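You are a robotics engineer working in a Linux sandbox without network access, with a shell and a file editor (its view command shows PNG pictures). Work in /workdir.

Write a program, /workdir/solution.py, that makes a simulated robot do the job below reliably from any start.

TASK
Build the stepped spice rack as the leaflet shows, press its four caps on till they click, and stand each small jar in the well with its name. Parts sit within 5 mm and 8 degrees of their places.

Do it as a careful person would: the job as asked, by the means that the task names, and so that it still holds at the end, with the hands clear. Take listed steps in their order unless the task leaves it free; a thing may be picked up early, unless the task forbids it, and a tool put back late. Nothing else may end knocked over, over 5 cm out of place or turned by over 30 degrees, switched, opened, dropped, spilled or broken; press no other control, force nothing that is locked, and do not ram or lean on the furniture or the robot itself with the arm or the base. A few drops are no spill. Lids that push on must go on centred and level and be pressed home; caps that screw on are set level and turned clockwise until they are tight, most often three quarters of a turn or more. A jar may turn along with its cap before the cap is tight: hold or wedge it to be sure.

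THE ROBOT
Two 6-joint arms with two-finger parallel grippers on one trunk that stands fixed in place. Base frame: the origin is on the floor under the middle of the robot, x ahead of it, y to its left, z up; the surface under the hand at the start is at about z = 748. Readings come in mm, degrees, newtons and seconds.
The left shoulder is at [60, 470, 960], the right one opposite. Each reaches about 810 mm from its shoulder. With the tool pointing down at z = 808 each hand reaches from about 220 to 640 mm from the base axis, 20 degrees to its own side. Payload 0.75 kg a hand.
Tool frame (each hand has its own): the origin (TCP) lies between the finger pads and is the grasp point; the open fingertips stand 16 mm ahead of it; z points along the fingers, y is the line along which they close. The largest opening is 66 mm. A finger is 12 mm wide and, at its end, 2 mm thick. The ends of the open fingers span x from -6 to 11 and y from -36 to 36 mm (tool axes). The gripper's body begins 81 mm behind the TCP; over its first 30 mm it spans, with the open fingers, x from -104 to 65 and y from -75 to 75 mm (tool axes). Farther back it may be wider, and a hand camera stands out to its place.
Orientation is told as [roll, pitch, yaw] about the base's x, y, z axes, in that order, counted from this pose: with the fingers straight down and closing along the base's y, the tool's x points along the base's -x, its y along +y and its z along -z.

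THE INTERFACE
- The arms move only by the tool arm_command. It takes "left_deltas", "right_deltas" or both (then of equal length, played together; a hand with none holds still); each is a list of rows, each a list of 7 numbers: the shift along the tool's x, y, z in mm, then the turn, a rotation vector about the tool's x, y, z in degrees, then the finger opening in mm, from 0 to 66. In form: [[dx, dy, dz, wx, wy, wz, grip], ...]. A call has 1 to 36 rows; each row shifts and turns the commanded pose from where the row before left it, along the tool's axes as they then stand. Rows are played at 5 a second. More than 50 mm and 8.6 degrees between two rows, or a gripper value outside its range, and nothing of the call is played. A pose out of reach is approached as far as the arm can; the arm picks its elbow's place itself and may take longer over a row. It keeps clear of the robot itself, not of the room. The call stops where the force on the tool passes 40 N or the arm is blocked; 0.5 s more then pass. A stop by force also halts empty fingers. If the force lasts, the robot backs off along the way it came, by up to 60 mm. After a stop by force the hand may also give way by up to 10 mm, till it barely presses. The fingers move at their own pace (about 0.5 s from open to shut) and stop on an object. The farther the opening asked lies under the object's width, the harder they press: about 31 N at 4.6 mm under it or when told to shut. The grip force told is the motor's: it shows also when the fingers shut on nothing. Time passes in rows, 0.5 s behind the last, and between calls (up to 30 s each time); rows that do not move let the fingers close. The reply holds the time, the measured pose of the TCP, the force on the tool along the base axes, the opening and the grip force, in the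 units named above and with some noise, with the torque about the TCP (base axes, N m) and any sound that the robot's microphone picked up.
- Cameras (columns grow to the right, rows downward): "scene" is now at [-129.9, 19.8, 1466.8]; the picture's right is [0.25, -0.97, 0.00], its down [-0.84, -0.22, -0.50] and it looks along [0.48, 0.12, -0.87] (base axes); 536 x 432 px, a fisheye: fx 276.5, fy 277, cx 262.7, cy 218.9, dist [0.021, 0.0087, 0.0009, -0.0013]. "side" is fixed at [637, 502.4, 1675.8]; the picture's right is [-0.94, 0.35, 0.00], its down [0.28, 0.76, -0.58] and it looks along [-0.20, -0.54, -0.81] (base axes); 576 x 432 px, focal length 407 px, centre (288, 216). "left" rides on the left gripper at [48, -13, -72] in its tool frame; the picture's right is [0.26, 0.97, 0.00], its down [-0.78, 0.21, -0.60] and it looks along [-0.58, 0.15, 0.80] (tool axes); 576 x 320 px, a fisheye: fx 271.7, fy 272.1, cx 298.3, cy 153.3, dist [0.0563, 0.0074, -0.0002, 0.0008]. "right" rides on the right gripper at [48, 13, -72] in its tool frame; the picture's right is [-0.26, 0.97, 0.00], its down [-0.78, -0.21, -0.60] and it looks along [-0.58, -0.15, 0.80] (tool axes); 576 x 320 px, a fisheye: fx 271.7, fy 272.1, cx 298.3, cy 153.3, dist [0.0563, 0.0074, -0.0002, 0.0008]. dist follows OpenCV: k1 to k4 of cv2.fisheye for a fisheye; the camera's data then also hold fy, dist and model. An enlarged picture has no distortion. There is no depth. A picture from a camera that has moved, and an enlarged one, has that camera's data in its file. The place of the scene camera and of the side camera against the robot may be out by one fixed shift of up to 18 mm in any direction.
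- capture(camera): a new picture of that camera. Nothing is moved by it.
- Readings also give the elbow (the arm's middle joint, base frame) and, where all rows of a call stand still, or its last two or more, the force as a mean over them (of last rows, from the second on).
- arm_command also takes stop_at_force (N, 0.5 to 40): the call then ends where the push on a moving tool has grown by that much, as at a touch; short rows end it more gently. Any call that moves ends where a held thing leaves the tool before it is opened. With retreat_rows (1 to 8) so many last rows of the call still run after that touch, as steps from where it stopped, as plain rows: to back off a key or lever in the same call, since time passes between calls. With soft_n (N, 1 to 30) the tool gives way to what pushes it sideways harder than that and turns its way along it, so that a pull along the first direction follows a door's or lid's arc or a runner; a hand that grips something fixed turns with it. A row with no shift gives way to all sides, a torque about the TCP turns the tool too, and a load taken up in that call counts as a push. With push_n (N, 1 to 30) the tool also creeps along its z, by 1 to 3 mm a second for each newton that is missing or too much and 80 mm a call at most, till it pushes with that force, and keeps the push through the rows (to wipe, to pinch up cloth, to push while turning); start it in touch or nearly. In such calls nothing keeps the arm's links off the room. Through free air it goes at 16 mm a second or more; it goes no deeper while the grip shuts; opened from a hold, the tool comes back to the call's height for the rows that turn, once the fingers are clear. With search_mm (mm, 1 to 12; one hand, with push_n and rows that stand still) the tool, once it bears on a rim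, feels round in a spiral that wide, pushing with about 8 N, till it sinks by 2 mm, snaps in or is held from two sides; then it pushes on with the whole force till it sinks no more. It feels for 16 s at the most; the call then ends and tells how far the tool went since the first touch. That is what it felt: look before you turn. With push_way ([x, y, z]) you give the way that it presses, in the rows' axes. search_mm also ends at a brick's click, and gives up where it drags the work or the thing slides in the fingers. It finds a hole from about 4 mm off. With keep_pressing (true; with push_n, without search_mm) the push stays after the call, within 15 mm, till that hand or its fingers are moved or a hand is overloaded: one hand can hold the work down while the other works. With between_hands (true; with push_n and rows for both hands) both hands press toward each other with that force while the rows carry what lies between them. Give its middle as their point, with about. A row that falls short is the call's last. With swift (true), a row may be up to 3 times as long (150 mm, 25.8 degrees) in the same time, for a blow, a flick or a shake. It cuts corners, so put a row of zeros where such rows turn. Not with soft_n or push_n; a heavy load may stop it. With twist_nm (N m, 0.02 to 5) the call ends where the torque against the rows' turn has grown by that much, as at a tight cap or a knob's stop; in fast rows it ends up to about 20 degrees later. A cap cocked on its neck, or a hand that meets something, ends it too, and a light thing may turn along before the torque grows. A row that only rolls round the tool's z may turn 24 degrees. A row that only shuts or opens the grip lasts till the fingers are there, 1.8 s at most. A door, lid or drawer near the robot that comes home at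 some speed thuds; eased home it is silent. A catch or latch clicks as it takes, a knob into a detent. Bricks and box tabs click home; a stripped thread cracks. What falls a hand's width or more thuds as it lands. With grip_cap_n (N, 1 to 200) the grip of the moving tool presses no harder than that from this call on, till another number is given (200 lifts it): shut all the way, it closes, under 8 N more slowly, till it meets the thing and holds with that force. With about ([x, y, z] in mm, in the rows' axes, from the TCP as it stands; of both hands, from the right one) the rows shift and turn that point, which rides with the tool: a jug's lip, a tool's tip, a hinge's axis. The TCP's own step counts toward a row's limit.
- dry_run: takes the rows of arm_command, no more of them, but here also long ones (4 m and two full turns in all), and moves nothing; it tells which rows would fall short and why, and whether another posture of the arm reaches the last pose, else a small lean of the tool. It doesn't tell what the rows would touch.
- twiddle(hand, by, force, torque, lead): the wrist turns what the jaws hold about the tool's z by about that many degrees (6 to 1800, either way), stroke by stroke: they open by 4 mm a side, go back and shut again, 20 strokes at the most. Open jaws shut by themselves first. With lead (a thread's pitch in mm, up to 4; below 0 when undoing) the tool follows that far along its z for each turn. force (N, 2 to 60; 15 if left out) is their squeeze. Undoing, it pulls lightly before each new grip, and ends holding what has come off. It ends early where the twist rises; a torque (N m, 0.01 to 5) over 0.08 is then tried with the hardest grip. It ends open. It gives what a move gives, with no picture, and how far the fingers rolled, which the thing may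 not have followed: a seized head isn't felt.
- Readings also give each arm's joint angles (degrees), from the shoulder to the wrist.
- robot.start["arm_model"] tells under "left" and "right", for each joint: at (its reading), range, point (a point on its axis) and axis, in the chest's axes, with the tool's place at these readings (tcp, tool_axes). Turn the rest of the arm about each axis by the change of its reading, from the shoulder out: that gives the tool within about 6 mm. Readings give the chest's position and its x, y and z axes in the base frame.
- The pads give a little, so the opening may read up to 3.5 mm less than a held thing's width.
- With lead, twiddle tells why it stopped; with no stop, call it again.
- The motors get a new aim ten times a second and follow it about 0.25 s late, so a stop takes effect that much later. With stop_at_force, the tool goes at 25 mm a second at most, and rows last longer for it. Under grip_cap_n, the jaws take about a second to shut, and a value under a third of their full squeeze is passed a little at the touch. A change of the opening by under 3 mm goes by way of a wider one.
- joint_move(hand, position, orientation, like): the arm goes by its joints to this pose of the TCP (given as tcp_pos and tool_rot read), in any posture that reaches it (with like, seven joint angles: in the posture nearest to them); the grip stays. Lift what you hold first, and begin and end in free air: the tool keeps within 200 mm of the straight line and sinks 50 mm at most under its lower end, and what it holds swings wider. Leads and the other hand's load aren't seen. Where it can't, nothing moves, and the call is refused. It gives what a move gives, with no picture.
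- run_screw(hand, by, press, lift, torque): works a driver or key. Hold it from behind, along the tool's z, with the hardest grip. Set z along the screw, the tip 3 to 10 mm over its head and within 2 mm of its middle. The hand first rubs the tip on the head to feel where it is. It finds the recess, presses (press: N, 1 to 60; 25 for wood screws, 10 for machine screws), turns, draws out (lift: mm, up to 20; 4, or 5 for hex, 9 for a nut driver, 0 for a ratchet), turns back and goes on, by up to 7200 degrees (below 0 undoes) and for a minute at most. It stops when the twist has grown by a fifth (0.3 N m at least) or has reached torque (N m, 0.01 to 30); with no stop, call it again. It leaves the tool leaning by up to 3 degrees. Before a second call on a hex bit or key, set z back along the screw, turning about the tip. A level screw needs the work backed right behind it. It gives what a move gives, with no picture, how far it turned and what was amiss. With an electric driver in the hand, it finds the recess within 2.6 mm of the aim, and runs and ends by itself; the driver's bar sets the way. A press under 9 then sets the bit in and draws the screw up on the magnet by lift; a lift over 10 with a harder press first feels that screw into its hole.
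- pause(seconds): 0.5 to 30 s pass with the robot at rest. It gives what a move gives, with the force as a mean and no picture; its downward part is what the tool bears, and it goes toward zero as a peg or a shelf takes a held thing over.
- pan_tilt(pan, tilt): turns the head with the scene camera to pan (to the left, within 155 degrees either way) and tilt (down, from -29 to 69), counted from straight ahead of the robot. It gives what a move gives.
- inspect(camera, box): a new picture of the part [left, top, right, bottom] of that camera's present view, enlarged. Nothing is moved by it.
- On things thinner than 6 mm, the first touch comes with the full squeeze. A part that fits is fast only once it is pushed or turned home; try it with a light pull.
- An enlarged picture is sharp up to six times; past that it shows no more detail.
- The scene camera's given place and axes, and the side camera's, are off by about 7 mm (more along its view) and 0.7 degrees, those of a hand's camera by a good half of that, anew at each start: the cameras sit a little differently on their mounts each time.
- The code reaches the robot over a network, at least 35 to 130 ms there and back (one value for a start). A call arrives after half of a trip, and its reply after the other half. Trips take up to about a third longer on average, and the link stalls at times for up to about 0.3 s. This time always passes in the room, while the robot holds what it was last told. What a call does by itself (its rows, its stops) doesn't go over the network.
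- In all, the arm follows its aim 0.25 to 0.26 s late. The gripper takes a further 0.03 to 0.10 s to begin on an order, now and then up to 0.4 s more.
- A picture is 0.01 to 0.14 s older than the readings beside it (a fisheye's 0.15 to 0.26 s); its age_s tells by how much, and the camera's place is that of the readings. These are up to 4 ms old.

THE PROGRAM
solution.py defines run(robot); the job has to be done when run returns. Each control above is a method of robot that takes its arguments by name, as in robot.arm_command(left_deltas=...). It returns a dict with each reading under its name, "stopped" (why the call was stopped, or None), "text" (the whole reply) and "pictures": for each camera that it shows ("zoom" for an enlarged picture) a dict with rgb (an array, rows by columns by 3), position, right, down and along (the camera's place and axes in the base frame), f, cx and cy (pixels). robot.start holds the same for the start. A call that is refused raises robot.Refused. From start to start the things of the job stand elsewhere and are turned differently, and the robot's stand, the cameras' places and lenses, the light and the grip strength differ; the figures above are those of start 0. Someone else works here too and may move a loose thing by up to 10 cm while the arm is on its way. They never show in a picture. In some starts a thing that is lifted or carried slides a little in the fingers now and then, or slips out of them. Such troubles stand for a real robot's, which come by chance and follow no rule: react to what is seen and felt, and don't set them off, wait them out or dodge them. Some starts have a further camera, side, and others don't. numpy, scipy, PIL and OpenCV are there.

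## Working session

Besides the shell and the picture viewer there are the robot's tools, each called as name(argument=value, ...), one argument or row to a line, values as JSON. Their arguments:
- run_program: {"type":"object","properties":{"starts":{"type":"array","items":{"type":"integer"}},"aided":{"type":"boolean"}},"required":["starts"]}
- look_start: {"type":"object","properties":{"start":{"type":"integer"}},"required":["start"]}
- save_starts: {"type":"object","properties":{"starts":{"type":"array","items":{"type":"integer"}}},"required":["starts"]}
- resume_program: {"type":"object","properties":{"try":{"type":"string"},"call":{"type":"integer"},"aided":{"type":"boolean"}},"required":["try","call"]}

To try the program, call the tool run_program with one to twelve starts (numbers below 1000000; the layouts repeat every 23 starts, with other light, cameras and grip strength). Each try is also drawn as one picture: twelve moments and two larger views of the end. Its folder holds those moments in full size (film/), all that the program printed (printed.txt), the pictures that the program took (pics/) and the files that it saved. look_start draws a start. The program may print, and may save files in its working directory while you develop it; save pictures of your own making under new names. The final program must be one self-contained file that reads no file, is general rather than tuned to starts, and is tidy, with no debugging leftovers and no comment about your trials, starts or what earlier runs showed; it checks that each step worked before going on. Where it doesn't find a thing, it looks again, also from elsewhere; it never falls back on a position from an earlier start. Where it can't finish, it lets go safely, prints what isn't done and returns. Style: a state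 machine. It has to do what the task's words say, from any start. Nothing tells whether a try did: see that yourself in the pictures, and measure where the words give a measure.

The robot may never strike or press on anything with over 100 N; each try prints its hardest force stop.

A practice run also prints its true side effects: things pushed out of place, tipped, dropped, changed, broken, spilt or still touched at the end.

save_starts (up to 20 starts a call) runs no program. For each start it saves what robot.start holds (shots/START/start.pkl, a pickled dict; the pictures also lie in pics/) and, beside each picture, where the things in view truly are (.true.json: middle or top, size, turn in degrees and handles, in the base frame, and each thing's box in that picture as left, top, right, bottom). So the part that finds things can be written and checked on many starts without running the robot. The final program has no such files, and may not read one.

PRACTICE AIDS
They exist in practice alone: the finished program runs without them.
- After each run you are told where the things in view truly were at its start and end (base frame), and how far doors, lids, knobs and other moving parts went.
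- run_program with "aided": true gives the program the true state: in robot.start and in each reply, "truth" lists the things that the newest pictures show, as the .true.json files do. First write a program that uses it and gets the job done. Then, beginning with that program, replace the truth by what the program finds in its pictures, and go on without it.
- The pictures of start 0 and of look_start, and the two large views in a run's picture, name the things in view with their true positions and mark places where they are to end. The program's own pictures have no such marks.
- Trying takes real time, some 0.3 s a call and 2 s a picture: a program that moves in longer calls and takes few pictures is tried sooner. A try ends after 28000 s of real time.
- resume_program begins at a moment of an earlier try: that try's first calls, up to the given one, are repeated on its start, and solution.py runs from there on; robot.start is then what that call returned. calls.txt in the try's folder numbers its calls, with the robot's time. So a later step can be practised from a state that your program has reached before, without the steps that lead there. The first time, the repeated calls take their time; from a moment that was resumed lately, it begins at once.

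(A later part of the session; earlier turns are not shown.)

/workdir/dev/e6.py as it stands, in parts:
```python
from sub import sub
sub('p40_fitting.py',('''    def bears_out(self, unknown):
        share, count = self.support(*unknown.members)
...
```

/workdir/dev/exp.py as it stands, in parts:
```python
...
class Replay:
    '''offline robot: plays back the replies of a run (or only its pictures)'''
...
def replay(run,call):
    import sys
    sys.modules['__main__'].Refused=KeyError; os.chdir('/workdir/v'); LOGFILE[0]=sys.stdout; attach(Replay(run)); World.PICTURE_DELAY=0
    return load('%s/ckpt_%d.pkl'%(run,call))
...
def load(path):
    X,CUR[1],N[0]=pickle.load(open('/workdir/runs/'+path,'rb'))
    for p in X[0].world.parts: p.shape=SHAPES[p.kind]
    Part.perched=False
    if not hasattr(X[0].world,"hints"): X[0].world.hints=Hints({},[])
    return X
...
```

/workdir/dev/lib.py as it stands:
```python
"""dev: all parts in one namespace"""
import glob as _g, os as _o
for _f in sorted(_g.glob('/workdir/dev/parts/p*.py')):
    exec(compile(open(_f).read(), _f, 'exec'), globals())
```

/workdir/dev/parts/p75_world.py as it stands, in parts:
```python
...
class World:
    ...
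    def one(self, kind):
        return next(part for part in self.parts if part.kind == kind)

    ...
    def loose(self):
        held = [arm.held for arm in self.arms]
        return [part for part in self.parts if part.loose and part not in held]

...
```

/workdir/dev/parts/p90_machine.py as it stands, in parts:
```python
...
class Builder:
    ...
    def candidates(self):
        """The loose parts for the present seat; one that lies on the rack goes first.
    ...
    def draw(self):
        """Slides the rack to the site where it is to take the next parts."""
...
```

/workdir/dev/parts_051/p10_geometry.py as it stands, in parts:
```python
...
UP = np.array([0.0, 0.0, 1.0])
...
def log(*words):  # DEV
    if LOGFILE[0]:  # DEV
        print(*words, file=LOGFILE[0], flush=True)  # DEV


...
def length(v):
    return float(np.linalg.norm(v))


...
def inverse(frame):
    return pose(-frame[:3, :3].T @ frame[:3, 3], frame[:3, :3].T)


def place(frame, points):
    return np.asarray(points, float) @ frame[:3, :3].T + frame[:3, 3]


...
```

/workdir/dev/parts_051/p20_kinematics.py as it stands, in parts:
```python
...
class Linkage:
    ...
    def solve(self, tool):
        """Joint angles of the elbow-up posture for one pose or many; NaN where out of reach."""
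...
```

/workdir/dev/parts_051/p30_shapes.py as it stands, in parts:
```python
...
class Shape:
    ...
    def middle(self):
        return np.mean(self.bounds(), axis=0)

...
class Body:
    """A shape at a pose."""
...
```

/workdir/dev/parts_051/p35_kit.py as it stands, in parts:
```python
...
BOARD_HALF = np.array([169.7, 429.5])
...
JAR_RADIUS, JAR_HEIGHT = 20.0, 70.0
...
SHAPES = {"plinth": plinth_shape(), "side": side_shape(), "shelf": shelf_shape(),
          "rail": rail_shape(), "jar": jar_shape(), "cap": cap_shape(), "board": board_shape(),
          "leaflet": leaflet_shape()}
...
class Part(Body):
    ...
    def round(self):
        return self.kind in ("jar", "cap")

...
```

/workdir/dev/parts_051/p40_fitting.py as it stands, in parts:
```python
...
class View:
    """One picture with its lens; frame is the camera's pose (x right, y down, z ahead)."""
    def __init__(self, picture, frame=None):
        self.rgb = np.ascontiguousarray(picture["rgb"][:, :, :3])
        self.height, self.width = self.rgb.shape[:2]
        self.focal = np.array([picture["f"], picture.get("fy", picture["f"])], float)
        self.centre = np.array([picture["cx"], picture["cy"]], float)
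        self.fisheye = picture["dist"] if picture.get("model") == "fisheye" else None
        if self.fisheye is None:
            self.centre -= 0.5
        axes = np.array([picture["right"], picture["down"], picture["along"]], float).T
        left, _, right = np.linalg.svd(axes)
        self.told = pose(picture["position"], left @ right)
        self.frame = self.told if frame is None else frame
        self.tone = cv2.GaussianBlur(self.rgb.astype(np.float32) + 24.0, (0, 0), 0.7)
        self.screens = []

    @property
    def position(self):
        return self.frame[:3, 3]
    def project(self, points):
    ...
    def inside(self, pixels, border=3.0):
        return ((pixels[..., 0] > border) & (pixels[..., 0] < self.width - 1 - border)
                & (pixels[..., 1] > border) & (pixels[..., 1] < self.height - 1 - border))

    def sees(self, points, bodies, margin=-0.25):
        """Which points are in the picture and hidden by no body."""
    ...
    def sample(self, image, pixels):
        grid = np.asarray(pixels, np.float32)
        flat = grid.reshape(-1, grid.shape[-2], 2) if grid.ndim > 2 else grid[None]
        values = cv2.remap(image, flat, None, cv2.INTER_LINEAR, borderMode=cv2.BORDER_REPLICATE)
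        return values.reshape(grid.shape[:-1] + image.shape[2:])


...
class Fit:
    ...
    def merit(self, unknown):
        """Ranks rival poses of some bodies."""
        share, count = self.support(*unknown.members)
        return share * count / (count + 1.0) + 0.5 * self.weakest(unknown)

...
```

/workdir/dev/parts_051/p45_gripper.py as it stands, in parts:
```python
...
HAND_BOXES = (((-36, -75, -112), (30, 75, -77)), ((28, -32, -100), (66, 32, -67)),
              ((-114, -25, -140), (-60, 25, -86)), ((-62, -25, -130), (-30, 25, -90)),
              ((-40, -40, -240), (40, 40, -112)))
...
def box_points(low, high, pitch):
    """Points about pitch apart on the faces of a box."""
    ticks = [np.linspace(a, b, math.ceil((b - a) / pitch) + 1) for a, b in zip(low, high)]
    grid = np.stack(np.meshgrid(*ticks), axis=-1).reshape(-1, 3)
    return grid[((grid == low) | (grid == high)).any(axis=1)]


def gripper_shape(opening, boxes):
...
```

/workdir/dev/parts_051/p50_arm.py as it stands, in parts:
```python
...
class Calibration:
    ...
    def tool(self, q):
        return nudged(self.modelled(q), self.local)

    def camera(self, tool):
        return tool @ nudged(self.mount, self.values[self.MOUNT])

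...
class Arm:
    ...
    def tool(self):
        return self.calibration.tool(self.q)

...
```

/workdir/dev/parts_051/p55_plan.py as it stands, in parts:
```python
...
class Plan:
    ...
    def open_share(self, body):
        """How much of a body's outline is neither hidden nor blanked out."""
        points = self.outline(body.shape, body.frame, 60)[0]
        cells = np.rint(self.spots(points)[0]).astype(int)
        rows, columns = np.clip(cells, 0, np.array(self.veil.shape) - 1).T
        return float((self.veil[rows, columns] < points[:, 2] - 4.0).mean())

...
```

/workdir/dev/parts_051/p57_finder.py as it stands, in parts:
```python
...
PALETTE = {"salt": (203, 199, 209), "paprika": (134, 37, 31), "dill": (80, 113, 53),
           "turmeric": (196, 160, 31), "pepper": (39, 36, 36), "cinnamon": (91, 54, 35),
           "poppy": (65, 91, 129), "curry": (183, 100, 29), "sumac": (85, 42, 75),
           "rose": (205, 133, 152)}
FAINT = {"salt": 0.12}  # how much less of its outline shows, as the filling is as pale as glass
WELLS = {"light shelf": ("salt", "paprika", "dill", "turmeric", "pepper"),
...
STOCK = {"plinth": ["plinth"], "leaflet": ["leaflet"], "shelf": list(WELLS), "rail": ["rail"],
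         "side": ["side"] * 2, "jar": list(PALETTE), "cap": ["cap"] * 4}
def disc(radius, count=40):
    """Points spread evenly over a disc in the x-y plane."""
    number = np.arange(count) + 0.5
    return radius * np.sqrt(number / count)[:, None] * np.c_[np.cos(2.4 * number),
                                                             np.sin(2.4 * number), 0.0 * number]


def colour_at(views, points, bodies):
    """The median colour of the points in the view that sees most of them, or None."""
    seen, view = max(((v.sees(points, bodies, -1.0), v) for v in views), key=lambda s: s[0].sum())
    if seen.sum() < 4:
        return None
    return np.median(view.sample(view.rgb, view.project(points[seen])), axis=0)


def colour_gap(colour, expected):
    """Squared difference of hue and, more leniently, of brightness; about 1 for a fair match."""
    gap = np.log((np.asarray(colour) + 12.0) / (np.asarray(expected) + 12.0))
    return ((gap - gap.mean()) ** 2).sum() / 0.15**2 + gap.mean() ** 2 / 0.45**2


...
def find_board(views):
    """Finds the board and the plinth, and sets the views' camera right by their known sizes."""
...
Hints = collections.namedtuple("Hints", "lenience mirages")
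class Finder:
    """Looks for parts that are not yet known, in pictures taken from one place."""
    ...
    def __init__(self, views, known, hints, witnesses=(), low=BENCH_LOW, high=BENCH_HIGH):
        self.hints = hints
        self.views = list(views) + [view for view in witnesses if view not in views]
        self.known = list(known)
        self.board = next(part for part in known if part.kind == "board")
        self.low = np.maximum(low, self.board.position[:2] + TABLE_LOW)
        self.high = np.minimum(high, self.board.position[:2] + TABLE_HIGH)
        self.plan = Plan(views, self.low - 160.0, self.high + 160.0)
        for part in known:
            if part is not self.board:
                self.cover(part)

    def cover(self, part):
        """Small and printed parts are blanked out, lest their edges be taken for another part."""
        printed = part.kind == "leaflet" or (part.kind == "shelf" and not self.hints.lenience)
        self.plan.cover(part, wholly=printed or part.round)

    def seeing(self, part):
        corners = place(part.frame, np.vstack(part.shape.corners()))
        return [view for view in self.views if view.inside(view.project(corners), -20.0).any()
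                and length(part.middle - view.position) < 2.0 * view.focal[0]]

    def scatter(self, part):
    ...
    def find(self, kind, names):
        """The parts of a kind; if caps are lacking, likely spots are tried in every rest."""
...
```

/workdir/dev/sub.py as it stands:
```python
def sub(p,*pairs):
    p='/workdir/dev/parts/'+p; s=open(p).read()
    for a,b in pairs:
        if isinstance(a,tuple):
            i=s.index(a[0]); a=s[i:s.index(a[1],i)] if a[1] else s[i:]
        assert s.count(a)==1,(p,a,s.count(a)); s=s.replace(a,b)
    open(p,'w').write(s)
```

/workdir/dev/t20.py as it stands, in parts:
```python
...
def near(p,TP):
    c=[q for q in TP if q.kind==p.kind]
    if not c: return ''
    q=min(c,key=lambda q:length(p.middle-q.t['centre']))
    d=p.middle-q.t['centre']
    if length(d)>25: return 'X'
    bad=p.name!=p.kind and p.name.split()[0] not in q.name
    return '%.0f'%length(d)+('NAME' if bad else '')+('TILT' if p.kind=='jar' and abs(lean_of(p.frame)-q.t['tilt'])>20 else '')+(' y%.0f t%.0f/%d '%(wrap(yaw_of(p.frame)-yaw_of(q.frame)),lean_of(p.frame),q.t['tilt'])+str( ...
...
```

```bash
cd /workdir/dev; cat parts/p35_kit.py | sed -n 1,195p
```

```text
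# ----------------------------------------------------------------------------------------------
# The kit. Each part's origin is the middle of its underside. In the finished rack x runs from
# the front to the back and y to the left.
# ----------------------------------------------------------------------------------------------

TABLE_TOP, BOARD_TOP = 748.0, 760.0
BOARD_HALF = np.array([169.7, 429.5])
HOLDERS = ((-105.0, 90.0), (-105.0, -90.0))
PLINTH_HEIGHT, GROOVE_DEPTH = 20.0, 12.0
SIDE_Y = 145.0
LOW_PEG, HIGH_PEG = (-42.4, 30.0), (21.0, 78.0)
PEG_HEIGHT = 24.0
SHELF_THICKNESS, WELL_DEPTH, WELL_PITCH = 14.0, 7.0, 51.0
RAIL_SEAT = (63.5, 105.0)
JAR_RADIUS, JAR_HEIGHT = 20.0, 70.0
CAP_RADIUS, CAP_HEIGHT = 9.0, 17.0
WEIGHTS = {"side": 0.7, "shelf": 1.3, "rail": 0.3, "jar": 0.7, "cap": 0.0}


def plinth_shape():
    shape = Shape().box((-88, -162, 0), (88, 162, PLINTH_HEIGHT))
    for y in (SIDE_Y, -SIDE_Y):
        shape.loop([(x, y + across, PLINTH_HEIGHT) for x, across in
                    ((-75.6, -5.5), (75.6, -5.5), (75.6, 5.5), (-75.6, 5.5))])
    return shape


def side_shape():
    low, high = LOW_PEG[1], HIGH_PEG[1]
    shape = Shape().prism([(-75, 0), (75, 0), (75, 125), (69, 125), (69, 115), (58, 115), (58, 125),
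                           (52, 125), (52, high), (-10, high), (-10, low), (-75, low)], -5, 5)
    for front, back, top in ((-75, 75, low), (-10, 75, high), (52, 75, 115), (52, 58, 125),
                             (69, 75, 125)):
        shape.box((front, -5, 0), (back, 5, top), outlined=False)
    for x, z in (LOW_PEG, HIGH_PEG):
        shape.drum(x, 0, 4.0, z, z + PEG_HEIGHT - 0.5).ring(x, 0, z + PEG_HEIGHT - 0.2, 3.5)
        shape.lathe(x, 0, [(4.0, z), (4.0, z + PEG_HEIGHT - 1.0)])
    return shape


def shelf_shape():
    shape = Shape().box((-28, -156, 0), (28, 156, SHELF_THICKNESS))
    for well in range(-2, 3):
        shape.ring(0, well * WELL_PITCH, SHELF_THICKNESS, 21.0)
    for y in (SIDE_Y, -SIDE_Y):
        shape.ring(0, y, SHELF_THICKNESS, 4.5)
    return shape


def rail_shape():
    inner, outer = SIDE_Y - 5.8, SIDE_Y + 5.8
    shape = Shape()
    for near, far, bottom in ((-158, 158, 10), (-inner, inner, 0), (outer, 158, 0),
                              (-158, -outer, 0)):
        shape.box((-5, near, bottom), (5, far, 20), outlined=False)
    half = [(inner, 0), (inner, 10), (outer, 10), (outer, 0), (158, 0), (158, 20)]
    profile = half + [(-y, z) for y, z in reversed(half)]
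    for x in (-5, 5):
        shape.loop([(x, y, z) for y, z in profile])
    shape.lines += [(np.array([-5.0, y, z]), np.array([5.0, y, z])) for y, z in profile]
    return shape


def jar_shape():
    spice, filling, lid, top = 18.3, 46.5, 56.2, 70.6
    shape = Shape().drum(0, 0, spice, 0, top).drum(0, 0, JAR_RADIUS, lid, top - 1.0)
    for z, radius in ((top, 19.0), (top, 17.5), (lid, JAR_RADIUS), (filling, spice), (3.0, spice)):
        shape.ring(0, 0, z, radius)
    shape.lathe(0, 0, [(spice, 3.0), (spice, filling)])
    return shape.lathe(0, 0, [(JAR_RADIUS, lid), (JAR_RADIUS, top - 1.0), (19.0, top)])


def cap_shape():
    shoulder, crown, foot, bore = 12.3, 6.05, 8.8, 4.5
    shape = Shape().drum(0, 0, CAP_RADIUS, 0, shoulder).drum(0, 0, crown, 0, CAP_HEIGHT)
    shape.ring(0, 0, CAP_HEIGHT, crown).ring(0, 0, 0, foot).ring(0, 0, 0, bore)
    return shape.lathe(0, 0, [(foot, 0), (CAP_RADIUS, shoulder), (crown, CAP_HEIGHT)])


def board_shape():
    """The work board, from the middle of its top, with the two holders for the sides."""
    shape = Shape().box((*-BOARD_HALF, TABLE_TOP - BOARD_TOP), (*BOARD_HALF, 0))
    for x, y in HOLDERS:
        for near in (-16.0, 5.6):
            shape.box((x + near, y - 30, 0), (x + near + 10.4, y + 30, 13))
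    return shape


def leaflet_shape():
    """The leaflet on its easel, from the middle of its lower edge."""
    half, depth, height = 212.0, 140.0, 275.0
    shape = Shape().line((0, -half, 3), (0, half, 3))
    for y in (half, -half):
        shape.line((0, y, 3), (depth / 3, y, height / 3 + 2))
    for step in np.arange(8) / 8:
        shape.box((depth * step + 2, -half, 0), (depth + 20, half, height * step + 3), False)
    return shape


SHAPES = {"plinth": plinth_shape(), "side": side_shape(), "shelf": shelf_shape(),
          "rail": rail_shape(), "jar": jar_shape(), "cap": cap_shape(), "board": board_shape(),
          "leaflet": leaflet_shape()}


def upended(kind):
    """The half turn about its length that lays a part upside down."""
    return pose(2.0 * SHAPES[kind].middle, FINGERS_DOWN)


class Part(Body):
    """A thing of the job.

    Once it is mounted, seated is its pose in the plinth's frame. It is perched if it has fallen
    onto something other than the board or the table.
    """

    def __init__(self, kind, frame, name="", shape=None, perched=False):
        super().__init__(shape or SHAPES[kind], frame, name or kind)
        self.kind, self.perched = kind, perched
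        self.seated = None

    @property
    def mounted(self):
        return self.seated is not None

    @property
    def loose(self):
        return self.kind in WEIGHTS and not self.mounted

    @property
    def round(self):
        return self.kind in ("jar", "cap")

    @property
    def middle(self):
        return place(self.frame, self.shape.middle)

    @property
    def lowest(self):
        return place(self.frame, np.vstack(self.shape.corners()))[:, 2].min()

    @property
    def upright(self):
        return lean_of(self.frame) < 30.0

    @property
    def fallen(self):
        """Whether it lies in such a way that one hand cannot set it up again."""
        across = {"side": 1, "rail": 0}.get(self.kind)
        return across is not None and (lean_of(self.frame) > 55.0
                                       or abs(self.frame[2, across]) > 0.28)

    @property
    def capsized(self):
        """Whether it is a rail that stands upside down."""
        return self.kind == "rail" and lean_of(self.frame) > 135.0

    @property
    def tumbled(self):
        """Whether it is a large part that lies as it fell."""
        return self.fallen or (self.perched and not self.round)

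    def overlaps(self, other):
        """Whether the two reach well into each other."""
        low, high = self.shape.bounds()
        points = np.vstack([box_points(low + 4.0, high - 4.0, 5.0), self.shape.middle])
        points = points[self.shape.distance(points) < -3.0]
        points = place(inverse(other.frame) @ self.frame, points)
        return other.kind != "board" and bool((other.shape.distance(points) < -1.0).any())

    def doubt(self, shift, turn, frame=None):
        """The spread of the pose, about a frame or else in world axes about the part's middle."""
        frame = pose(self.middle) if frame is None else frame
        scatter = own_spread(frame, shift, turn)
        if self.round:
            scatter[3:] -= np.outer(self.frame[:3, 2], self.frame[:3, 2]) @ scatter[3:]
        return [self], np.where(np.abs(scatter) > 1e-6, scatter, 0.0), frame[:3, 3]

    def lookalikes(self):
        """Poses that look much like the present one: those of a rail moved lengthwise."""
        return [self.frame @ pose((0, way, 0)) for way in (-8.0, -4.0, 4.0, 8.0)
                if self.kind == "rail"]

    def resting_doubt(self, scale=1.0):
        """The doubt about a loose part that has not been seen from nearby."""
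        if self.tumbled or self.perched:
            return self.doubt(4.0 * scale, (4.0 if self.perched else 2.5) * scale)
        if self.round:
            return self.doubt((3.0, 3.0, 0.7), (0.0, 0.0, 5.0))
        spreads = {"rail": ((2.5, 6.0, 0.7), (0.5, 0.0, 1.5)),
                   "shelf": ((3.0, 3.0, 1.5), (0.5, 3.0, 1.5)),
                   "side": ((3.0, 3.0, 0.7), (2.0, 0.5, 1.5))}
        return self.doubt(*scale * np.array(spreads[self.kind]), self.frame)
```

```bash
cd /workdir/dev; cat > t79.py <<'E'
from exp import *
import glob,json,sys
def view(p):
    j=json.load(open(p[:-4]+'.json')); j['rgb']=cv2.imread(p)[:,:,::-1]; return View(j)
num=lambda p:int(p.split('/')[-1].split('_')[0])
def survey_views(run):
    call=min(int(p.split('_')[-1][:-4]) for p in glob.glob('/workdir/runs/%s/ckpt_*.pkl'%run))
    B,_=replay(run,call); W=B.world
    if call>70: return None
    ps=sorted(glob.glob('/workdir/runs/%s/pics/*.png'%run),key=num)
    out={'head':[view(p) for p in [p for p in ps if 'zoom' in p][:10]]}
    for v in out['head']: v.frame=W.head.correction@v.told
    for arm in W.arms:
        vs=[view(p) for p in ps if arm.hand in p and 0<num(p)<=call+12][:8]
        for v in vs:
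            arm.q=arm.linkage.solve(v.told@inverse(arm.calibration.mount)); v.frame=arm.calibration.camera(arm.tool)
            v.screens=[(Body(gripper_shape(66., HAND_BOXES[:1]), arm.tool), 1.)]
        out[arm.hand]=vs
    return W,out
if __name__=='__main__':
  R={}
  runs={r.split('start')[1]:r.split('/')[-1] for r in sorted(glob.glob('/workdir/runs/0[345]*'))[::-1] if len(glob.glob(r+'/ckpt_[0-9][0-9].pkl'))}
  for run in runs.values():
    try: W,V=survey_views(run)
    except Exception as e: print(run,'ERR',repr(e)[:60]); continue
    board=W.one('board'); bp=place(board.frame,box_points((-155,-410,0),(155,410,0),25.)); bp=np.unique(bp,axis=0)
    r={}
    for cam,vs in V.items():
        d={'board':[],'jar':[]}
        for i,v in enumerate(vs):
            s=v.sees(bp+1*UP,[p for p in W.parts if p is not board],3.0)
            if s.sum()>5: d['board'].append((i,v.sample(v.rgb,v.project(bp[s]))))
            for p in W.parts:
                if p.kind=='jar' and p.upright:
                    c=colour_at([v],place(p.frame,disc(15.)+(0,0,JAR_HEIGHT)),W.parts)
                    if c is not None: d['jar'].append((i,p.name,c))
        r[cam]=d
    R[run]=r
  pickle.dump(R,open('/workdir/v/col.pkl','wb')); print(len(R))
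E
time python t79.py 2>&1 | tail; cat > t80.py <<'E'
from exp import *
R=pickle.load(open('/workdir/v/col.pkl','rb'))
ch=lambda c:(lambda l:l-l.mean(-1,keepdims=True))(np.log(np.asarray(c,float)+12))
np.set_printoptions(precision=2,suppress=True)
X=[];Y=[]
for run,r in R.items():
    s=run
    for cam,d in r.items():
        if not d['jar'] or not d['board']: continue
        b=np.vstack([c for _,c in d['board']]).astype(float); b=b[b.max(1)<250]
        if len(b)<10: continue
        bc=np.median(ch(b),axis=0)
        j=np.median([ch(c)-ch(PALETTE[n]) for _,n,c in d['jar']],axis=0)
        s+=' | %s b%s j%s'%(cam[0],bc[[0,2]],j[[0,2]]); 
        if len(d['jar'])>8: X.append(bc);Y.append(j)
    print(s)
X=np.array(X);Y=np.array(Y); print(X.mean(0),Y.mean(0),X.std(0),Y.std(0),(Y-X).std(0))
E
python t80.py
```

```text
46
050_start147 | h b[ 0.08 -0.1 ] j[-0.05  0.04] | l b[ 0.09 -0.12] j[-0.06  0.02] | r b[ 0.1  -0.12] j[-0.05  0.06]
050_start146 | h b[ 0.16 -0.19] j[ 0.02 -0.02] | l b[ 0.12 -0.15] j[ 0.03 -0.05] | r b[ 0.16 -0.19] j[-0.01  0.04]
050_start145 | h b[ 0.19 -0.23] j[ 0.05 -0.07] | l b[ 0.16 -0.19] j[ 0.05 -0.04] | r b[ 0.19 -0.22] j[ 0.02 -0.04]
050_start144 | h b[ 0.15 -0.18] j[ 0.03 -0.02] | l b[ 0.13 -0.16] j[-0.01 -0.02] | r b[ 0.14 -0.16] j[-0.01  0.02]
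050_start143 | h b[ 0.11 -0.13] j[ 0.01 -0.04] | r b[ 0.11 -0.14] j[-0.03  0.01]
050_start142 | h b[ 0.08 -0.1 ] j[-0.1   0.08] | l b[ 0.09 -0.1 ] j[-0.06  0.07] | r b[ 0.13 -0.14] j[-0.05  0.04]
050_start141 | h b[ 0.19 -0.23] j[ 0.02 -0.03] | l b[ 0.17 -0.2 ] j[ 0.11 -0.09] | r b[ 0.21 -0.23] j[-0.04  0.02]
050_start140 | h b[ 0.08 -0.11] j[-0.05  0.05] | l b[ 0.11 -0.13] j[-0.   -0.01] | r b[ 0.14 -0.16] j[-0.05  0.03]
050_start139 | h b[ 0.22 -0.26] j[ 0.07 -0.08] | l b[ 0.22 -0.26] j[0.04 0.01] | r b[ 0.13 -0.17] j[-0.04  0.03]
050_start138 | h b[ 0.16 -0.19] j[ 0.01 -0.  ] | l b[ 0.12 -0.15] j[-0.02  0.05] | r b[ 0.18 -0.21] j[-0.  0.]
050_start137 | h b[ 0.17 -0.2 ] j[ 0.04 -0.04] | l b[ 0.14 -0.19] j[-0.02  0.01] | r b[ 0.16 -0.2 ] j[-0.01  0.01]
050_start136 | h b[ 0.12 -0.14] j[-0.01  0.01] | r b[ 0.15 -0.18] j[ 0.   -0.02]
044_start135 | h b[ 0.16 -0.18] j[0.01 0.  ] | l b[ 0.15 -0.18] j[-0.   -0.02] | r b[ 0.19 -0.21] j[ 0.03 -0.03]
044_start134 | h b[ 0.15 -0.18] j[0.01 0.  ] | r b[ 0.23 -0.26] j[ 0.07 -0.05]
044_start133 | h b[ 0.14 -0.16] j[0.01 0.01] | l b[ 0.14 -0.16] j[-0.01  0.02] | r b[ 0.13 -0.16] j[-0.02  0.02]
044_start132 | h b[ 0.17 -0.21] j[ 0.03 -0.04] | l b[ 0.19 -0.24] j[ 0.02 -0.02] | r b[ 0.14 -0.18] j[-0.02  0.02]
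044_start131 | h b[ 0.17 -0.22] j[ 0.04 -0.06] | r b[ 0.17 -0.21] j[-0.01 -0.01]
044_start129 | h b[ 0.12 -0.15] j[-0.01  0.02] | r b[ 0.14 -0.17] j[-0.06  0.07]
044_start128 | h b[ 0.13 -0.15] j[-0.03  0.04] | r b[ 0.13 -0.16] j[-0.05  0.03]
044_start127 | h b[ 0.13 -0.16] j[ 0.01 -0.03] | r b[ 0.12 -0.14] j[-0.03  0.01]
044_start126 | h b[ 0.1  -0.12] j[-0.03  0.03] | r b[ 0.09 -0.12] j[-0.06  0.05]
044_start125 | h b[ 0.14 -0.15] j[ 0.03 -0.02] | l b[ 0.12 -0.16] j[-0.01 -0.02] | r b[ 0.14 -0.17] j[-0.05  0.02]
044_start124 | h b[ 0.11 -0.14] j[-0.03  0.04] | r b[ 0.19 -0.21] j[ 0.05 -0.02]
044_start123 | h b[ 0.15 -0.18] j[0.   0.01] | r b[ 0.15 -0.18] j[-0.02  0.03]
038_start116 | h b[ 0.2  -0.25] j[ 0.05 -0.07] | l b[ 0.19 -0.24] j[-0.    0.03] | r b[ 0.18 -0.23] j[ 0.   -0.02]
038_start121 | h b[ 0.13 -0.16] j[ 0.02 -0.03] | l b[ 0.11 -0.13] j[-0.02  0.  ] | r b[ 0.16 -0.19] j[-0.01 -0.01]
038_start120 | h b[ 0.12 -0.14] j[ 0.01 -0.  ] | r b[ 0.14 -0.17] j[ 0.   -0.01]
038_start119 | h b[ 0.1  -0.12] j[-0.07  0.06] | l b[ 0.08 -0.12] j[-0.01  0.01] | r b[ 0.14 -0.18] j[-0.02 -0.01]
038_start118 | h b[ 0.15 -0.19] j[ 0.02 -0.02] | r b[ 0.14 -0.18] j[-0.05 -0.  ]
038_start117 | h b[ 0.18 -0.21] j[ 0.04 -0.05] | l b[ 0.14 -0.17] j[-0.11  0.16] | r b[ 0.15 -0.19] j[-0.01  0.  ]
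038_start115 | h b[ 0.15 -0.18] j[0.   0.01] | l b[ 0.15 -0.17] j[0.01 0.03] | r b[ 0.18 -0.21] j[ 0.   -0.02]
038_start113 | h b[ 0.14 -0.18] j[-0.   -0.01] | r b[ 0.16 -0.19] j[-0.01 -0.01]
038_start122 | h b[ 0.16 -0.2 ] j[ 0.02 -0.04] | l b[ 0.16 -0.2 ] j[-0.04  0.09] | r b[ 0.19 -0.23] j[ 0.04 -0.06]
038_start130 | h b[ 0.13 -0.16] j[-0.01  0.02] | r b[ 0.12 -0.15] j[-0.05  0.04]
038_start114 | h b[ 0.09 -0.12] j[-0.04  0.03] | l b[ 0.1  -0.13] j[-0.11  0.15] | r b[ 0.12 -0.15] j[-0.02  0.04]
038_start104 | h b[ 0.14 -0.17] j[ 0.01 -0.02] | r b[ 0.15 -0.18] j[-0. -0.]
033_start112 | h b[ 0.23 -0.26] j[ 0.12 -0.12] | l b[ 0.15 -0.18] j[ 0.02 -0.04] | r b[ 0.15 -0.19] j[ 0.01 -0.03]
033_start111 | h b[ 0.19 -0.21] j[ 0.02 -0.03] | r b[ 0.2  -0.24] j[ 0.03 -0.03]
033_start110 | h b[ 0.16 -0.18] j[ 0.06 -0.06] | l b[ 0.13 -0.15] j[-0.23  0.28] | r b[ 0.13 -0.15] j[-0.02  0.05]
033_start109 | h b[ 0.12 -0.14] j[-0.01 -0.  ] | l b[ 0.09 -0.13] j[-0.04  0.06] | r b[ 0.15 -0.18] j[ 0.01 -0.01]
033_start108 | h b[ 0.15 -0.18] j[ 0.01 -0.01] | l b[ 0.16 -0.19] j[-0.05  0.1 ] | r b[ 0.19 -0.22] j[ 0.   -0.02]
033_start107 | h b[ 0.1  -0.13] j[-0.05  0.04] | r b[ 0.11 -0.14] j[-0.05  0.05]
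033_start106 | h b[ 0.12 -0.14] j[-0.02  0.03] | r b[ 0.13 -0.14] j[-0.04  0.04]
033_start105 | h b[ 0.15 -0.18] j[ 0.03 -0.03] | r b[ 0.15 -0.18] j[-0.02  0.02]
033_start103 | h b[ 0.17 -0.19] j[ 0.03 -0.02] | r b[ 0.1  -0.14] j[-0.07  0.07]
033_start102 | h b[ 0.19 -0.22] j[ 0.08 -0.03] | l b[ 0.19 -0.22] j[ 0.08 -0.1 ] | r b[ 0.15 -0.18] j[ 0.01 -0.01]
[ 0.15  0.03 -0.18] [-0.  0. -0.] [0.03 0.01 0.04] [0.04 0.01 0.04] [0.02 0.01 0.02]
real	0m22.815s
user	0m19.197s
sys	0m0.921s
```

```bash
cd /workdir/dev; cat > t81.py <<'E'
from t79 import *
ch=lambda c:(lambda l:l-l.mean(-1,keepdims=True))(np.log(np.asarray(c,float)+12))
np.set_printoptions(precision=2,suppress=True)
run='051_start150'
ps=sorted(glob.glob('/workdir/runs/%s/pics/*_zoom.png'%run),key=num)[:10]
views=[view(p) for p in ps]; board=find_board(views)
pickle.dump((views,board),open('/workdir/v/t150.pkl','wb'))
bp=np.unique(place(board.frame,box_points((-155,-410,0),(155,410,0),25.)),axis=0)
for i,v in enumerate(views):
    s=v.inside(v.project(bp))
    if s.sum()>5:
        c=v.sample(v.rgb,v.project(bp[s])); print(i,s.sum(),(c.max(1)>=250).sum(),np.median(c,axis=0),np.median(ch(c[c.max(1)<250]),axis=0))
    for n,p in (('salt',(378,-393,748)),('dill',(415,-237,760)),('poppy',(619,-283,760))):
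        c=colour_at([v],disc(15.)+p+(0,0,70.),[])
        if c is not None: print('    ',n,c,ch(c)-ch(PALETTE[n]))
E
python t81.py; grep -n "def box_points" -A8 parts/*.py; grep -n "colour_at\|colour_gap\|\.misfits\|Finder(" parts/*.py
```

```text
0 34 14 [198.5 163.  156. ] [ 0.18 -0.05 -0.12]
1 183 44 [155. 118.  94.] [ 0.27 -0.01 -0.24]
2 170 7 [123.   84.5  65. ] [ 0.3   0.01 -0.29]
3 116 0 [191.  142.5  99. ] [ 0.28  0.02 -0.3 ]
     salt [241. 205. 189.] [ 0.13 -0.   -0.13]
     dill [104.  126.5  50. ] [ 0.14  0.01 -0.14]
     poppy [ 73.  85. 115.] [ 0.12 -0.04 -0.08]
     salt [243.5 207.  190. ] [ 0.13 -0.   -0.13]
5 30 10 [210.  171.5 164. ] [ 0.18 -0.05 -0.12]
6 110 28 [169. 129. 103.] [ 0.28  0.   -0.27]
7 85 5 [164. 121.  82.] [ 0.29  0.01 -0.31]
8 71 0 [188. 142.  99.] [ 0.28  0.02 -0.3 ]
     salt [240.5 204.5 188. ] [ 0.13 -0.   -0.13]
     dill [104. 127.  50.] [ 0.13  0.01 -0.14]
     salt [254. 226. 207.] [ 0.1   0.01 -0.12]
parts/p45_gripper.py:27:def box_points(low, high, pitch):
parts/p45_gripper.py-28-    """Points about pitch apart on the faces of a box."""
parts/p45_gripper.py-29-    ticks = [np.linspace(a, b, math.ceil((b - a) / pitch) + 1) for a, b in zip(low, high)]
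parts/p45_gripper.py-30-    grid = np.stack(np.meshgrid(*ticks), axis=-1).reshape(-1, 3)
parts/p45_gripper.py-31-    return grid[((grid == low) | (grid == high)).any(axis=1)]
parts/p45_gripper.py-32-
parts/p45_gripper.py-33-
parts/p45_gripper.py-34-def gripper_shape(opening, boxes):
parts/p45_gripper.py-35-    shape = Shape()
parts/p57_finder.py:25:def colour_at(views, points, bodies):
parts/p57_finder.py:33:def colour_gap(colour, expected):
parts/p57_finder.py:216:        return colour_at(self.views, place(part.frame, points), bodies)
parts/p57_finder.py:229:            return {} if colour is None else {"cap": colour_gap(np.maximum(colour, 28), (28,) * 3)}
parts/p57_finder.py:236:            return {name: np.mean([colour_gap(colour, gain * np.array(tint) + glare)
parts/p57_finder.py:316:        part.misfits = self.misfits(part)
parts/p57_finder.py:317:        misfit, name = min((part.misfits.get(name, 50.0), name) for name in names)
parts/p57_finder.py:341:            costs = [[part.misfits.get(name, 50.0) for name in names] for part in found]
parts/p75_world.py:343:            finder = Finder(views, self.parts, self.hints, witnesses, low, high)
parts/p75_world.py:351:        finder = Finder(views, self.parts, self.hints, witnesses)
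parts/p75_world.py:368:                finder = Finder(views, self.parts, self.hints, heard)
```

```bash
cd /workdir/dev; cat > e7.py <<'E'
from sub import sub
sub('p40_fitting.py',('''        self.screens = []

    @property
    def position''','''        self.screens, self.cast = [], None

    @property
    def position'''))
sub('p57_finder.py',
('''FAINT = {''','''BOARD_TINT = (190, 167, 133)
FAINT = {'''),
('''def colour_at(views, points, bodies):''','''def colour_cast(views, board, parts):
    """A camera's gains of red, green and blue, as the bare board in its pictures shows them."""
    points = place(board.frame, box_points((*15.0 - BOARD_HALF, 0), (*BOARD_HALF - 15.0, 0), 25.0))
    others = [part for part in parts if part is not board]
    colours = np.vstack([view.sample(view.rgb, view.project(points))[view.sees(points, others, 3.0)]
                         for view in views])
    colours = colours[colours.max(axis=1) < 250]
    if len(colours) < 20:
        return np.ones(3)
    gaps = np.log((colours + 12.0) / np.add(BOARD_TINT, 12.0))
    return np.exp(np.median(gaps - gaps.mean(axis=1, keepdims=True), axis=0))


def colour_at(views, points, bodies):'''),
('''view.project(points[seen])), axis=0)
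''','''view.project(points[seen])), axis=0) / view.cast
'''),
('''        for part in known:
            if part is not self.board:
                self.cover(part)
''','''        for part in known:
            if part is not self.board:
                self.cover(part)
        for view in self.views:
            if view.cast is None:
                self.balance(view)

    def balance(self, view):
        """Gives all the pictures that were taken from a view's place their colour cast."""
        alike = [other for other in self.views if length(other.position - view.position) < 1.0]
        cast = colour_cast(alike, self.board, self.known)
        for other in alike:
            other.cast = cast
'''))
E
python e7.py; python t78.py 051_start150 &
cat > t82.py <<'E'
from t79 import *
np.set_printoptions(precision=2,suppress=True)
out=[]
for run in pickle.load(open('/workdir/v/col.pkl','rb')):
    W,V=survey_views(run)
    cast={a.hand:colour_cast(V[a.hand],W.one('board'),W.parts) for a in W.arms}
    rp=Replay(run)
    calls=sorted(int(p.split('_')[-1][:-4]) for p in glob.glob('/workdir/runs/%s/ckpt_*.pkl'%run))
    for c in calls[9:]:
        try: B,name=load('%s/ckpt_%d.pkl'%(run,c))
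        except Exception: continue
        W=B.world
        n=min([n for n in rp.P if n>c],default=None)
        if name!='choose' or n is None or 'zoom' in rp.P[n]: continue
        v=view(rp.P[n]); arm=[a for a in W.arms if a.hand in rp.P[n]][0]
        arm.q=arm.linkage.solve(v.told@inverse(arm.calibration.mount)); v.frame=arm.calibration.camera(arm.tool); v.cast=cast[arm.hand]
        for p in W.loose():
            if p.kind=='jar' and p.upright and length((p.position-arm.tool[:3,3])[:2])<25:
                col=colour_at([v],place(p.frame,disc(13.)+(0,0,JAR_HEIGHT)),[])
                if col is not None: out.append((run,rp.P[n],p.name,col,v.cast))
pickle.dump(out,open('/workdir/v/near.pkl','wb'))
print(len(out))
for run,pic,name,col,cast in out:
    m={n:colour_gap(col,t) for n,t in PALETTE.items()}; own=m.pop(name); o=min(m,key=m.get)
    if own>m[o]-0.5: print(run,pic.split('/')[-1],name,col,'%.1f'%own,o,'%.1f'%m[o])
E
time python t82.py; wait
```

```text
dill [ 415. -237.  760.] 0.81 [0.81 0.7 ] [(np.float64(0.7), 'dill'), (np.float64(9.8), 'cinnamon'), (np.float64(11.9), 'pepper')]
sumac [ 598. -384.  748.] 0.78 [0.78 1.33] [(np.float64(1.3), 'sumac'), (np.float64(5.7), 'rose'), (np.float64(8.5), 'pepper')]
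cinnamon [ 712. -382.  748.] 0.78 [0.78 0.8 ] [(np.float64(0.8), 'cinnamon'), (np.float64(5.6), 'paprika'), (np.float64(8.3), 'curry')]
poppy [ 619. -283.  760.] 0.76 [0.76 1.05] [(np.float64(1.1), 'poppy'), (np.float64(6.1), 'salt'), (np.float64(7.1), 'pepper')]
pepper [ 491. -208.  760.] 0.72 [0.72 1.1 ] [(np.float64(1.1), 'pepper'), (np.float64(5.5), 'cinnamon'), (np.float64(6.7), 'dill')]
rose [ 442. -328.  780.] 0.69 [0.69 0.51] [(np.float64(0.5), 'cinnamon'), (np.float64(2.7), 'paprika'), (np.float64(3.5), 'rose')]
paprika [ 438. -391.  748.] 0.72 [0.72 0.89] [(np.float64(0.9), 'paprika'), (np.float64(13.1), 'cinnamon'), (np.float64(13.8), 'curry')]
turmeric [ 504. -317.  758.] 0.67 [0.73 2.67] [(np.float64(2.7), 'turmeric'), (np.float64(7.8), 'curry'), (np.float64(36.4), 'cinnamon')]
curry [ 704. -318.  760.] 0.65 [0.65 1.21] [(np.float64(1.2), 'curry'), (np.float64(3.9), 'turmeric'), (np.float64(18.1), 'paprika')]
salt [ 378. -393.  747.] 0.64 [0.64 0.39] [(np.float64(0.4), 'salt'), (np.float64(2.7), 'rose'), (np.float64(8.0), 'pepper')]
[]
510
050_start147 389_right.png sumac [155.19 131.28 161.05] 7.0 salt 1.0
050_start147 403_right.png curry [202.01 126.75  92.57] 19.3 cinnamon 3.0
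050_start147 418_right.png poppy [183.6  198.17 225.29] 6.3 salt 0.6
050_start147 433_right.png cinnamon [133.1   98.08  91.63] 6.0 rose 1.5
050_start147 446_left.png cinnamon [170.81 116.45  92.72] 3.4 rose 3.1
050_start146 405_right.png curry [148.98 102.7   93.62] 32.8 rose 1.5
050_start146 436_left.png poppy [130.19 147.41 187.  ] 2.7 salt 2.5
050_start146 498_right.png turmeric [132.21 101.2   25.81] 2.6 curry 2.4
050_start146 528_right.png paprika [111.49  44.59  46.55] 5.2 cinnamon 3.8
050_start144 371_right.png rose [96.34 72.34 51.99] 6.2 cinnamon 1.8
050_start144 418_right.png curry [185.07 108.01  68.18] 12.2 cinnamon 2.0
050_start144 432_left.png curry [236.73 148.62  96.17] 14.9 cinnamon 3.8
050_start144 550_right.png dill [ 97.35 119.57  93.69] 4.8 salt 3.7
050_start143 357_right.png sumac [170.04 153.18 183.26] 9.0 salt 0.5
050_start143 416_left.png poppy [160.82 185.79 232.19] 3.7 salt 2.3
050_start143 447_left.png cinnamon [161.85 111.07  90.75] 3.6 rose 2.7
050_start143 485_right.png turmeric [205.61 169.1   95.95] 23.1 cinnamon 5.3
050_start143 502_right.png dill [105.68 131.8   99.3 ] 4.2 salt 3.7
050_start142 364_left.png curry [174.1  104.48  63.86] 11.7 cinnamon 1.8
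050_start142 444_right.png turmeric [166.33 127.12  35.55] 2.5 curry 2.3
050_start141 399_right.png poppy [226.35 236.24 263.86] 8.6 salt 0.4
050_start140 436_right.png sumac [153.82 106.72 149.  ] 3.5 rose 1.6
050_start140 452_right.png curry [257.04 176.52 149.48] 30.3 rose 2.1
050_start140 574_right.png paprika [255.53 179.56 194.43] 29.7 rose 0.4
050_start139 417_right.png curry [113.62  59.96  27.84] 5.5 cinnamon 3.1
050_start139 609_left.png turmeric [192.03 154.27  49.08] 4.3 curry 4.0
050_start138 412_right.png curry [163.9   97.42  62.82] 13.4 cinnamon 1.4
050_start137 387_left.png curry [240.85 202.6  192.82] 46.3 salt 1.3
050_start137 509_right.png dill [110.   127.75 111.07] 7.0 salt 2.1
050_start137 539_left.png paprika [205.08 182.39 148.13] 32.1 salt 2.7
050_start137 552_left.png paprika [225.23 109.43 108.96] 10.6 rose 3.7
050_start136 570_right.png turmeric [173.76 138.32  39.93] 2.9 curry 3.1
050_start136 600_right.png paprika [162.27  96.22 104.33] 18.3 rose 0.7
044_start135 416_right.png curry [201.24 133.25 106.05] 24.8 rose 3.1
044_start135 462_left.png cinnamon [148.21 107.15  93.82] 4.9 rose 1.8
044_start135 512_right.png turmeric [209.45 171.32  89.49] 19.3 cinnamon 5.5
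044_start135 562_right.png paprika [188.21 119.73 126.74] 21.4 rose 0.3
044_start132 381_right.png sumac [129.68 105.02 129.  ] 5.2 salt 1.9
044_start132 499_right.png turmeric [179.83 149.39  79.  ] 20.2 cinnamon 4.5
044_start132 528_right.png paprika [135.26  67.55  69.5 ] 10.3 cinnamon 3.6
044_start131 361_right.png sumac [92.52 71.   51.55] 12.3 cinnamon 2.1
044_start131 547_right.png cinnamon [84.15 63.12 60.32] 5.8 pepper 2.5
044_start131 609_right.png dill [ 98.42 118.34  91.25] 4.3 salt 3.8
044_start129 665_right.png cinnamon [154.74 140.23 148.85] 16.0 salt 0.6
044_start129 710_right.png turmeric [153.22 122.2   44.85] 8.0 curry 5.8
044_start128 349_right.png curry [224.91 170.33 154.76] 37.7 rose 1.1
044_start128 394_left.png cinnamon [164.55 110.03  87.94] 3.1 rose 3.2
044_start128 425_right.png turmeric [235.09 204.4  132.23] 31.7 rose 6.3
044_start128 455_right.png paprika [234.07 175.84 181.21] 30.8 rose 0.6
044_start127 519_right.png sumac [131.57  87.08 123.05] 2.3 rose 1.8
044_start127 679_right.png turmeric [229.6  188.26 109.59] 24.4 cinnamon 6.2
044_start126 327_right.png rose [221.27 171.78 189.06] 0.8 salt 1.2
044_start126 343_right.png sumac [185.8  168.29 191.42] 10.0 salt 0.2
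044_start126 438_right.png pepper [92.11 91.88 98.31] 3.3 salt 2.5
044_start126 467_right.png turmeric [182.09 145.81  57.19] 9.1 curry 6.8
044_start123 419_right.png curry [208.04 155.57 145.18] 38.4 rose 0.8
044_start123 470_left.png poppy [119.69 136.13 171.41] 2.4 salt 2.6
044_start123 555_right.png turmeric [210.54 168.07  52.56] 3.8 curry 3.9
044_start123 587_right.png paprika [182.6   93.04  97.12] 12.1 rose 2.5
038_start121 514_right.png turmeric [188.9  149.93  48.51] 4.5 curry 4.0
038_start120 405_left.png curry [93.51 87.6  95.52] 57.9 salt 2.7
038_start120 418_left.png curry [208.43 142.66 127.05] 32.0 rose 1.3
038_start120 450_left.png poppy [156.71 171.19 199.65] 4.9 salt 1.0
038_start120 482_left.png cinnamon [146.27 125.14 126.09] 12.1 salt 1.5
038_start120 513_right.png turmeric [171.2  143.58  96.32] 32.2 cinnamon 5.0
038_start120 528_right.png dill [ 92.69 109.3   89.37] 5.3 salt 3.5
038_start119 354_right.png curry [136.86  72.32  32.88] 4.1 cinnamon 4.2
038_start119 368_left.png curry [207.43 129.18  92.57] 18.4 cinnamon 3.0
038_start119 447_right.png turmeric [101.37  76.28  22.42] 6.4 curry 3.9
038_start118 394_right.png curry [141.37  77.22  39.19] 6.2 cinnamon 2.6
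038_start117 418_right.png sumac [181.34 165.36 187.97] 9.9 salt 0.2
038_start117 432_right.png curry [214.4  147.04 135.05] 33.9 rose 1.0
038_start117 557_right.png paprika [178.84 137.14 146.14] 30.9 rose 0.6
038_start115 411_right.png curry [128.77  67.44  32.05] 5.1 cinnamon 3.4
038_start115 493_right.png turmeric [139.99 109.09  38.78] 7.5 curry 5.0
038_start113 551_right.png turmeric [161.75 126.1   34.72] 2.5 curry 2.6
038_start113 581_right.png paprika [134.96  53.54  52.33] 4.0 cinnamon 3.7
038_start130 448_right.png sumac [168.94 151.77 179.86] 8.9 salt 0.5
038_start130 462_right.png curry [205.63 124.72  82.68] 14.7 cinnamon 2.7
038_start130 565_left.png turmeric [256.47 225.45 145.47] 32.2 rose 6.6
038_start130 586_left.png turmeric [238.22 200.4   95.71] 16.3 cinnamon 7.5
038_start130 618_right.png paprika [200.98 146.76 158.1 ] 29.5 rose 0.3
038_start114 377_right.png sumac [140.22 117.18 145.79] 6.1 salt 1.4
038_start114 408_left.png curry [243.   151.06 108.79] 18.9 cinnamon 4.2
038_start114 557_right.png dill [134.57 153.24 137.04] 8.3 salt 1.2
038_start104 674_right.png turmeric [186.04 146.81  54.24] 7.4 curry 5.5
033_start112 356_right.png curry [194.17 110.68  66.28] 10.1 cinnamon 2.6
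033_start112 431_right.png turmeric [187.69 147.91  42.5 ] 2.6 curry 3.0
033_start112 461_right.png paprika [170.77  79.91  86.01] 9.8 rose 3.7
033_start111 453_right.png sumac [116.04  99.08 122.5 ] 5.6 salt 2.0
033_start111 573_right.png turmeric [141.14 110.97  47.4 ] 12.4 cinnamon 4.2
033_start110 403_left.png curry [258.6  181.86  84.06] 7.8 cinnamon 7.2
033_start110 500_left.png turmeric [240.28 223.9   87.93] 11.6 dill 10.0
033_start110 518_right.png dill [224.14 233.35 220.35] 12.6 salt 0.3
033_start110 535_right.png paprika [172.18  91.53  93.88] 12.9 rose 2.2
033_start110 548_left.png paprika [228.06 137.28 135.27] 18.2 rose 1.0
033_start109 324_right.png sumac [113.52  97.15 118.4 ] 5.6 salt 2.1
033_start109 421_right.png turmeric [135.53 103.62  35.62] 6.9 curry 4.4
033_start109 437_right.png dill [ 90.02 107.61  84.78] 4.6 salt 4.1
033_start109 453_right.png paprika [129.02  69.25  72.24] 12.9 rose 2.8
033_start108 414_left.png curry [232.55 163.63  86.59] 11.1 cinnamon 4.9
033_start108 477_right.png cinnamon [176.53 165.62 176.45] 18.5 salt 0.2
033_start108 545_right.png dill [182.28 197.14 188.94] 11.7 salt 0.3
033_start106 508_right.png cinnamon [162.16 139.04 140.37] 12.9 salt 1.1
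033_start105 394_right.png curry [167.18 101.43  79.58] 21.4 cinnamon 2.1
033_start105 441_left.png cinnamon [128.76  92.34  82.77] 4.6 rose 2.0
033_start105 473_right.png turmeric [167.68 133.06  41.54] 4.2 curry 3.6
033_start105 505_right.png paprika [145.78  82.35  89.09] 15.9 rose 1.5
033_start103 498_right.png turmeric [180.95 143.25  53.89] 7.9 curry 5.8
033_start102 511_right.png poppy [160.9  168.63 196.7 ] 5.6 salt 0.7
real	0m36.790s
user	0m49.739s
sys	0m3.047s
```

```bash
cd /workdir/dev; cat > t83.py <<'E'
from t79 import *
np.set_printoptions(precision=2,suppress=True)
views,board=pickle.load(open('/workdir/v/t150.pkl','rb')); board.shape=SHAPES['board']
for v in views: v.cast=None
F=Finder(views,[board],Hints({},[])); print(views[0].cast)
for k in ('plinth','leaflet','shelf','rail','side'): F.find(k,STOCK[k])
C=list(F.candidates('jar',62)); sh=[]
for p in C:
    if length(p.middle[:2]-(410,-325))<50:
        m=F.merit(p,STOCK['jar']); print(p.position.round(),p.upright,round(m,2),np.array(getattr(p,'why',0)),F.plan.open_share(p)); 
        if m>0.45: sh.append(p)
cv2.imwrite('/workdir/v/m.png',np.hstack([cv2.resize(draw(views[8],[p])[50:300,250:500],None,fx=2,fy=2) for p in sh[:3]]))
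E
python t83.py
```

```text
[1.14 0.98 0.9 ]
[ 403. -323.  760.] True 0.63 [0.63 0.38] 1.0
[ 447. -351.  780.] False 0.5 [0.51 1.75] 1.0
[ 442. -328.  780.] False 0.69 [0.69 0.61] 1.0
[ 452. -336.  768.] False 0.67 [0.67 0.94] 1.0
[ 422. -400.  768.] False 0.38 [0.38 0.88] 1.0
[ 406. -366.  748.] True 0.51 [0.52 1.56] 1.0
[ 416. -310.  780.] False 0.52 [0.52 0.62] 1.0
[ 450. -294.  780.] False 0.46 [0.52 2.72] 1.0
[ 400. -362.  748.] True 0.45 [0.48 2.12] 1.0
```

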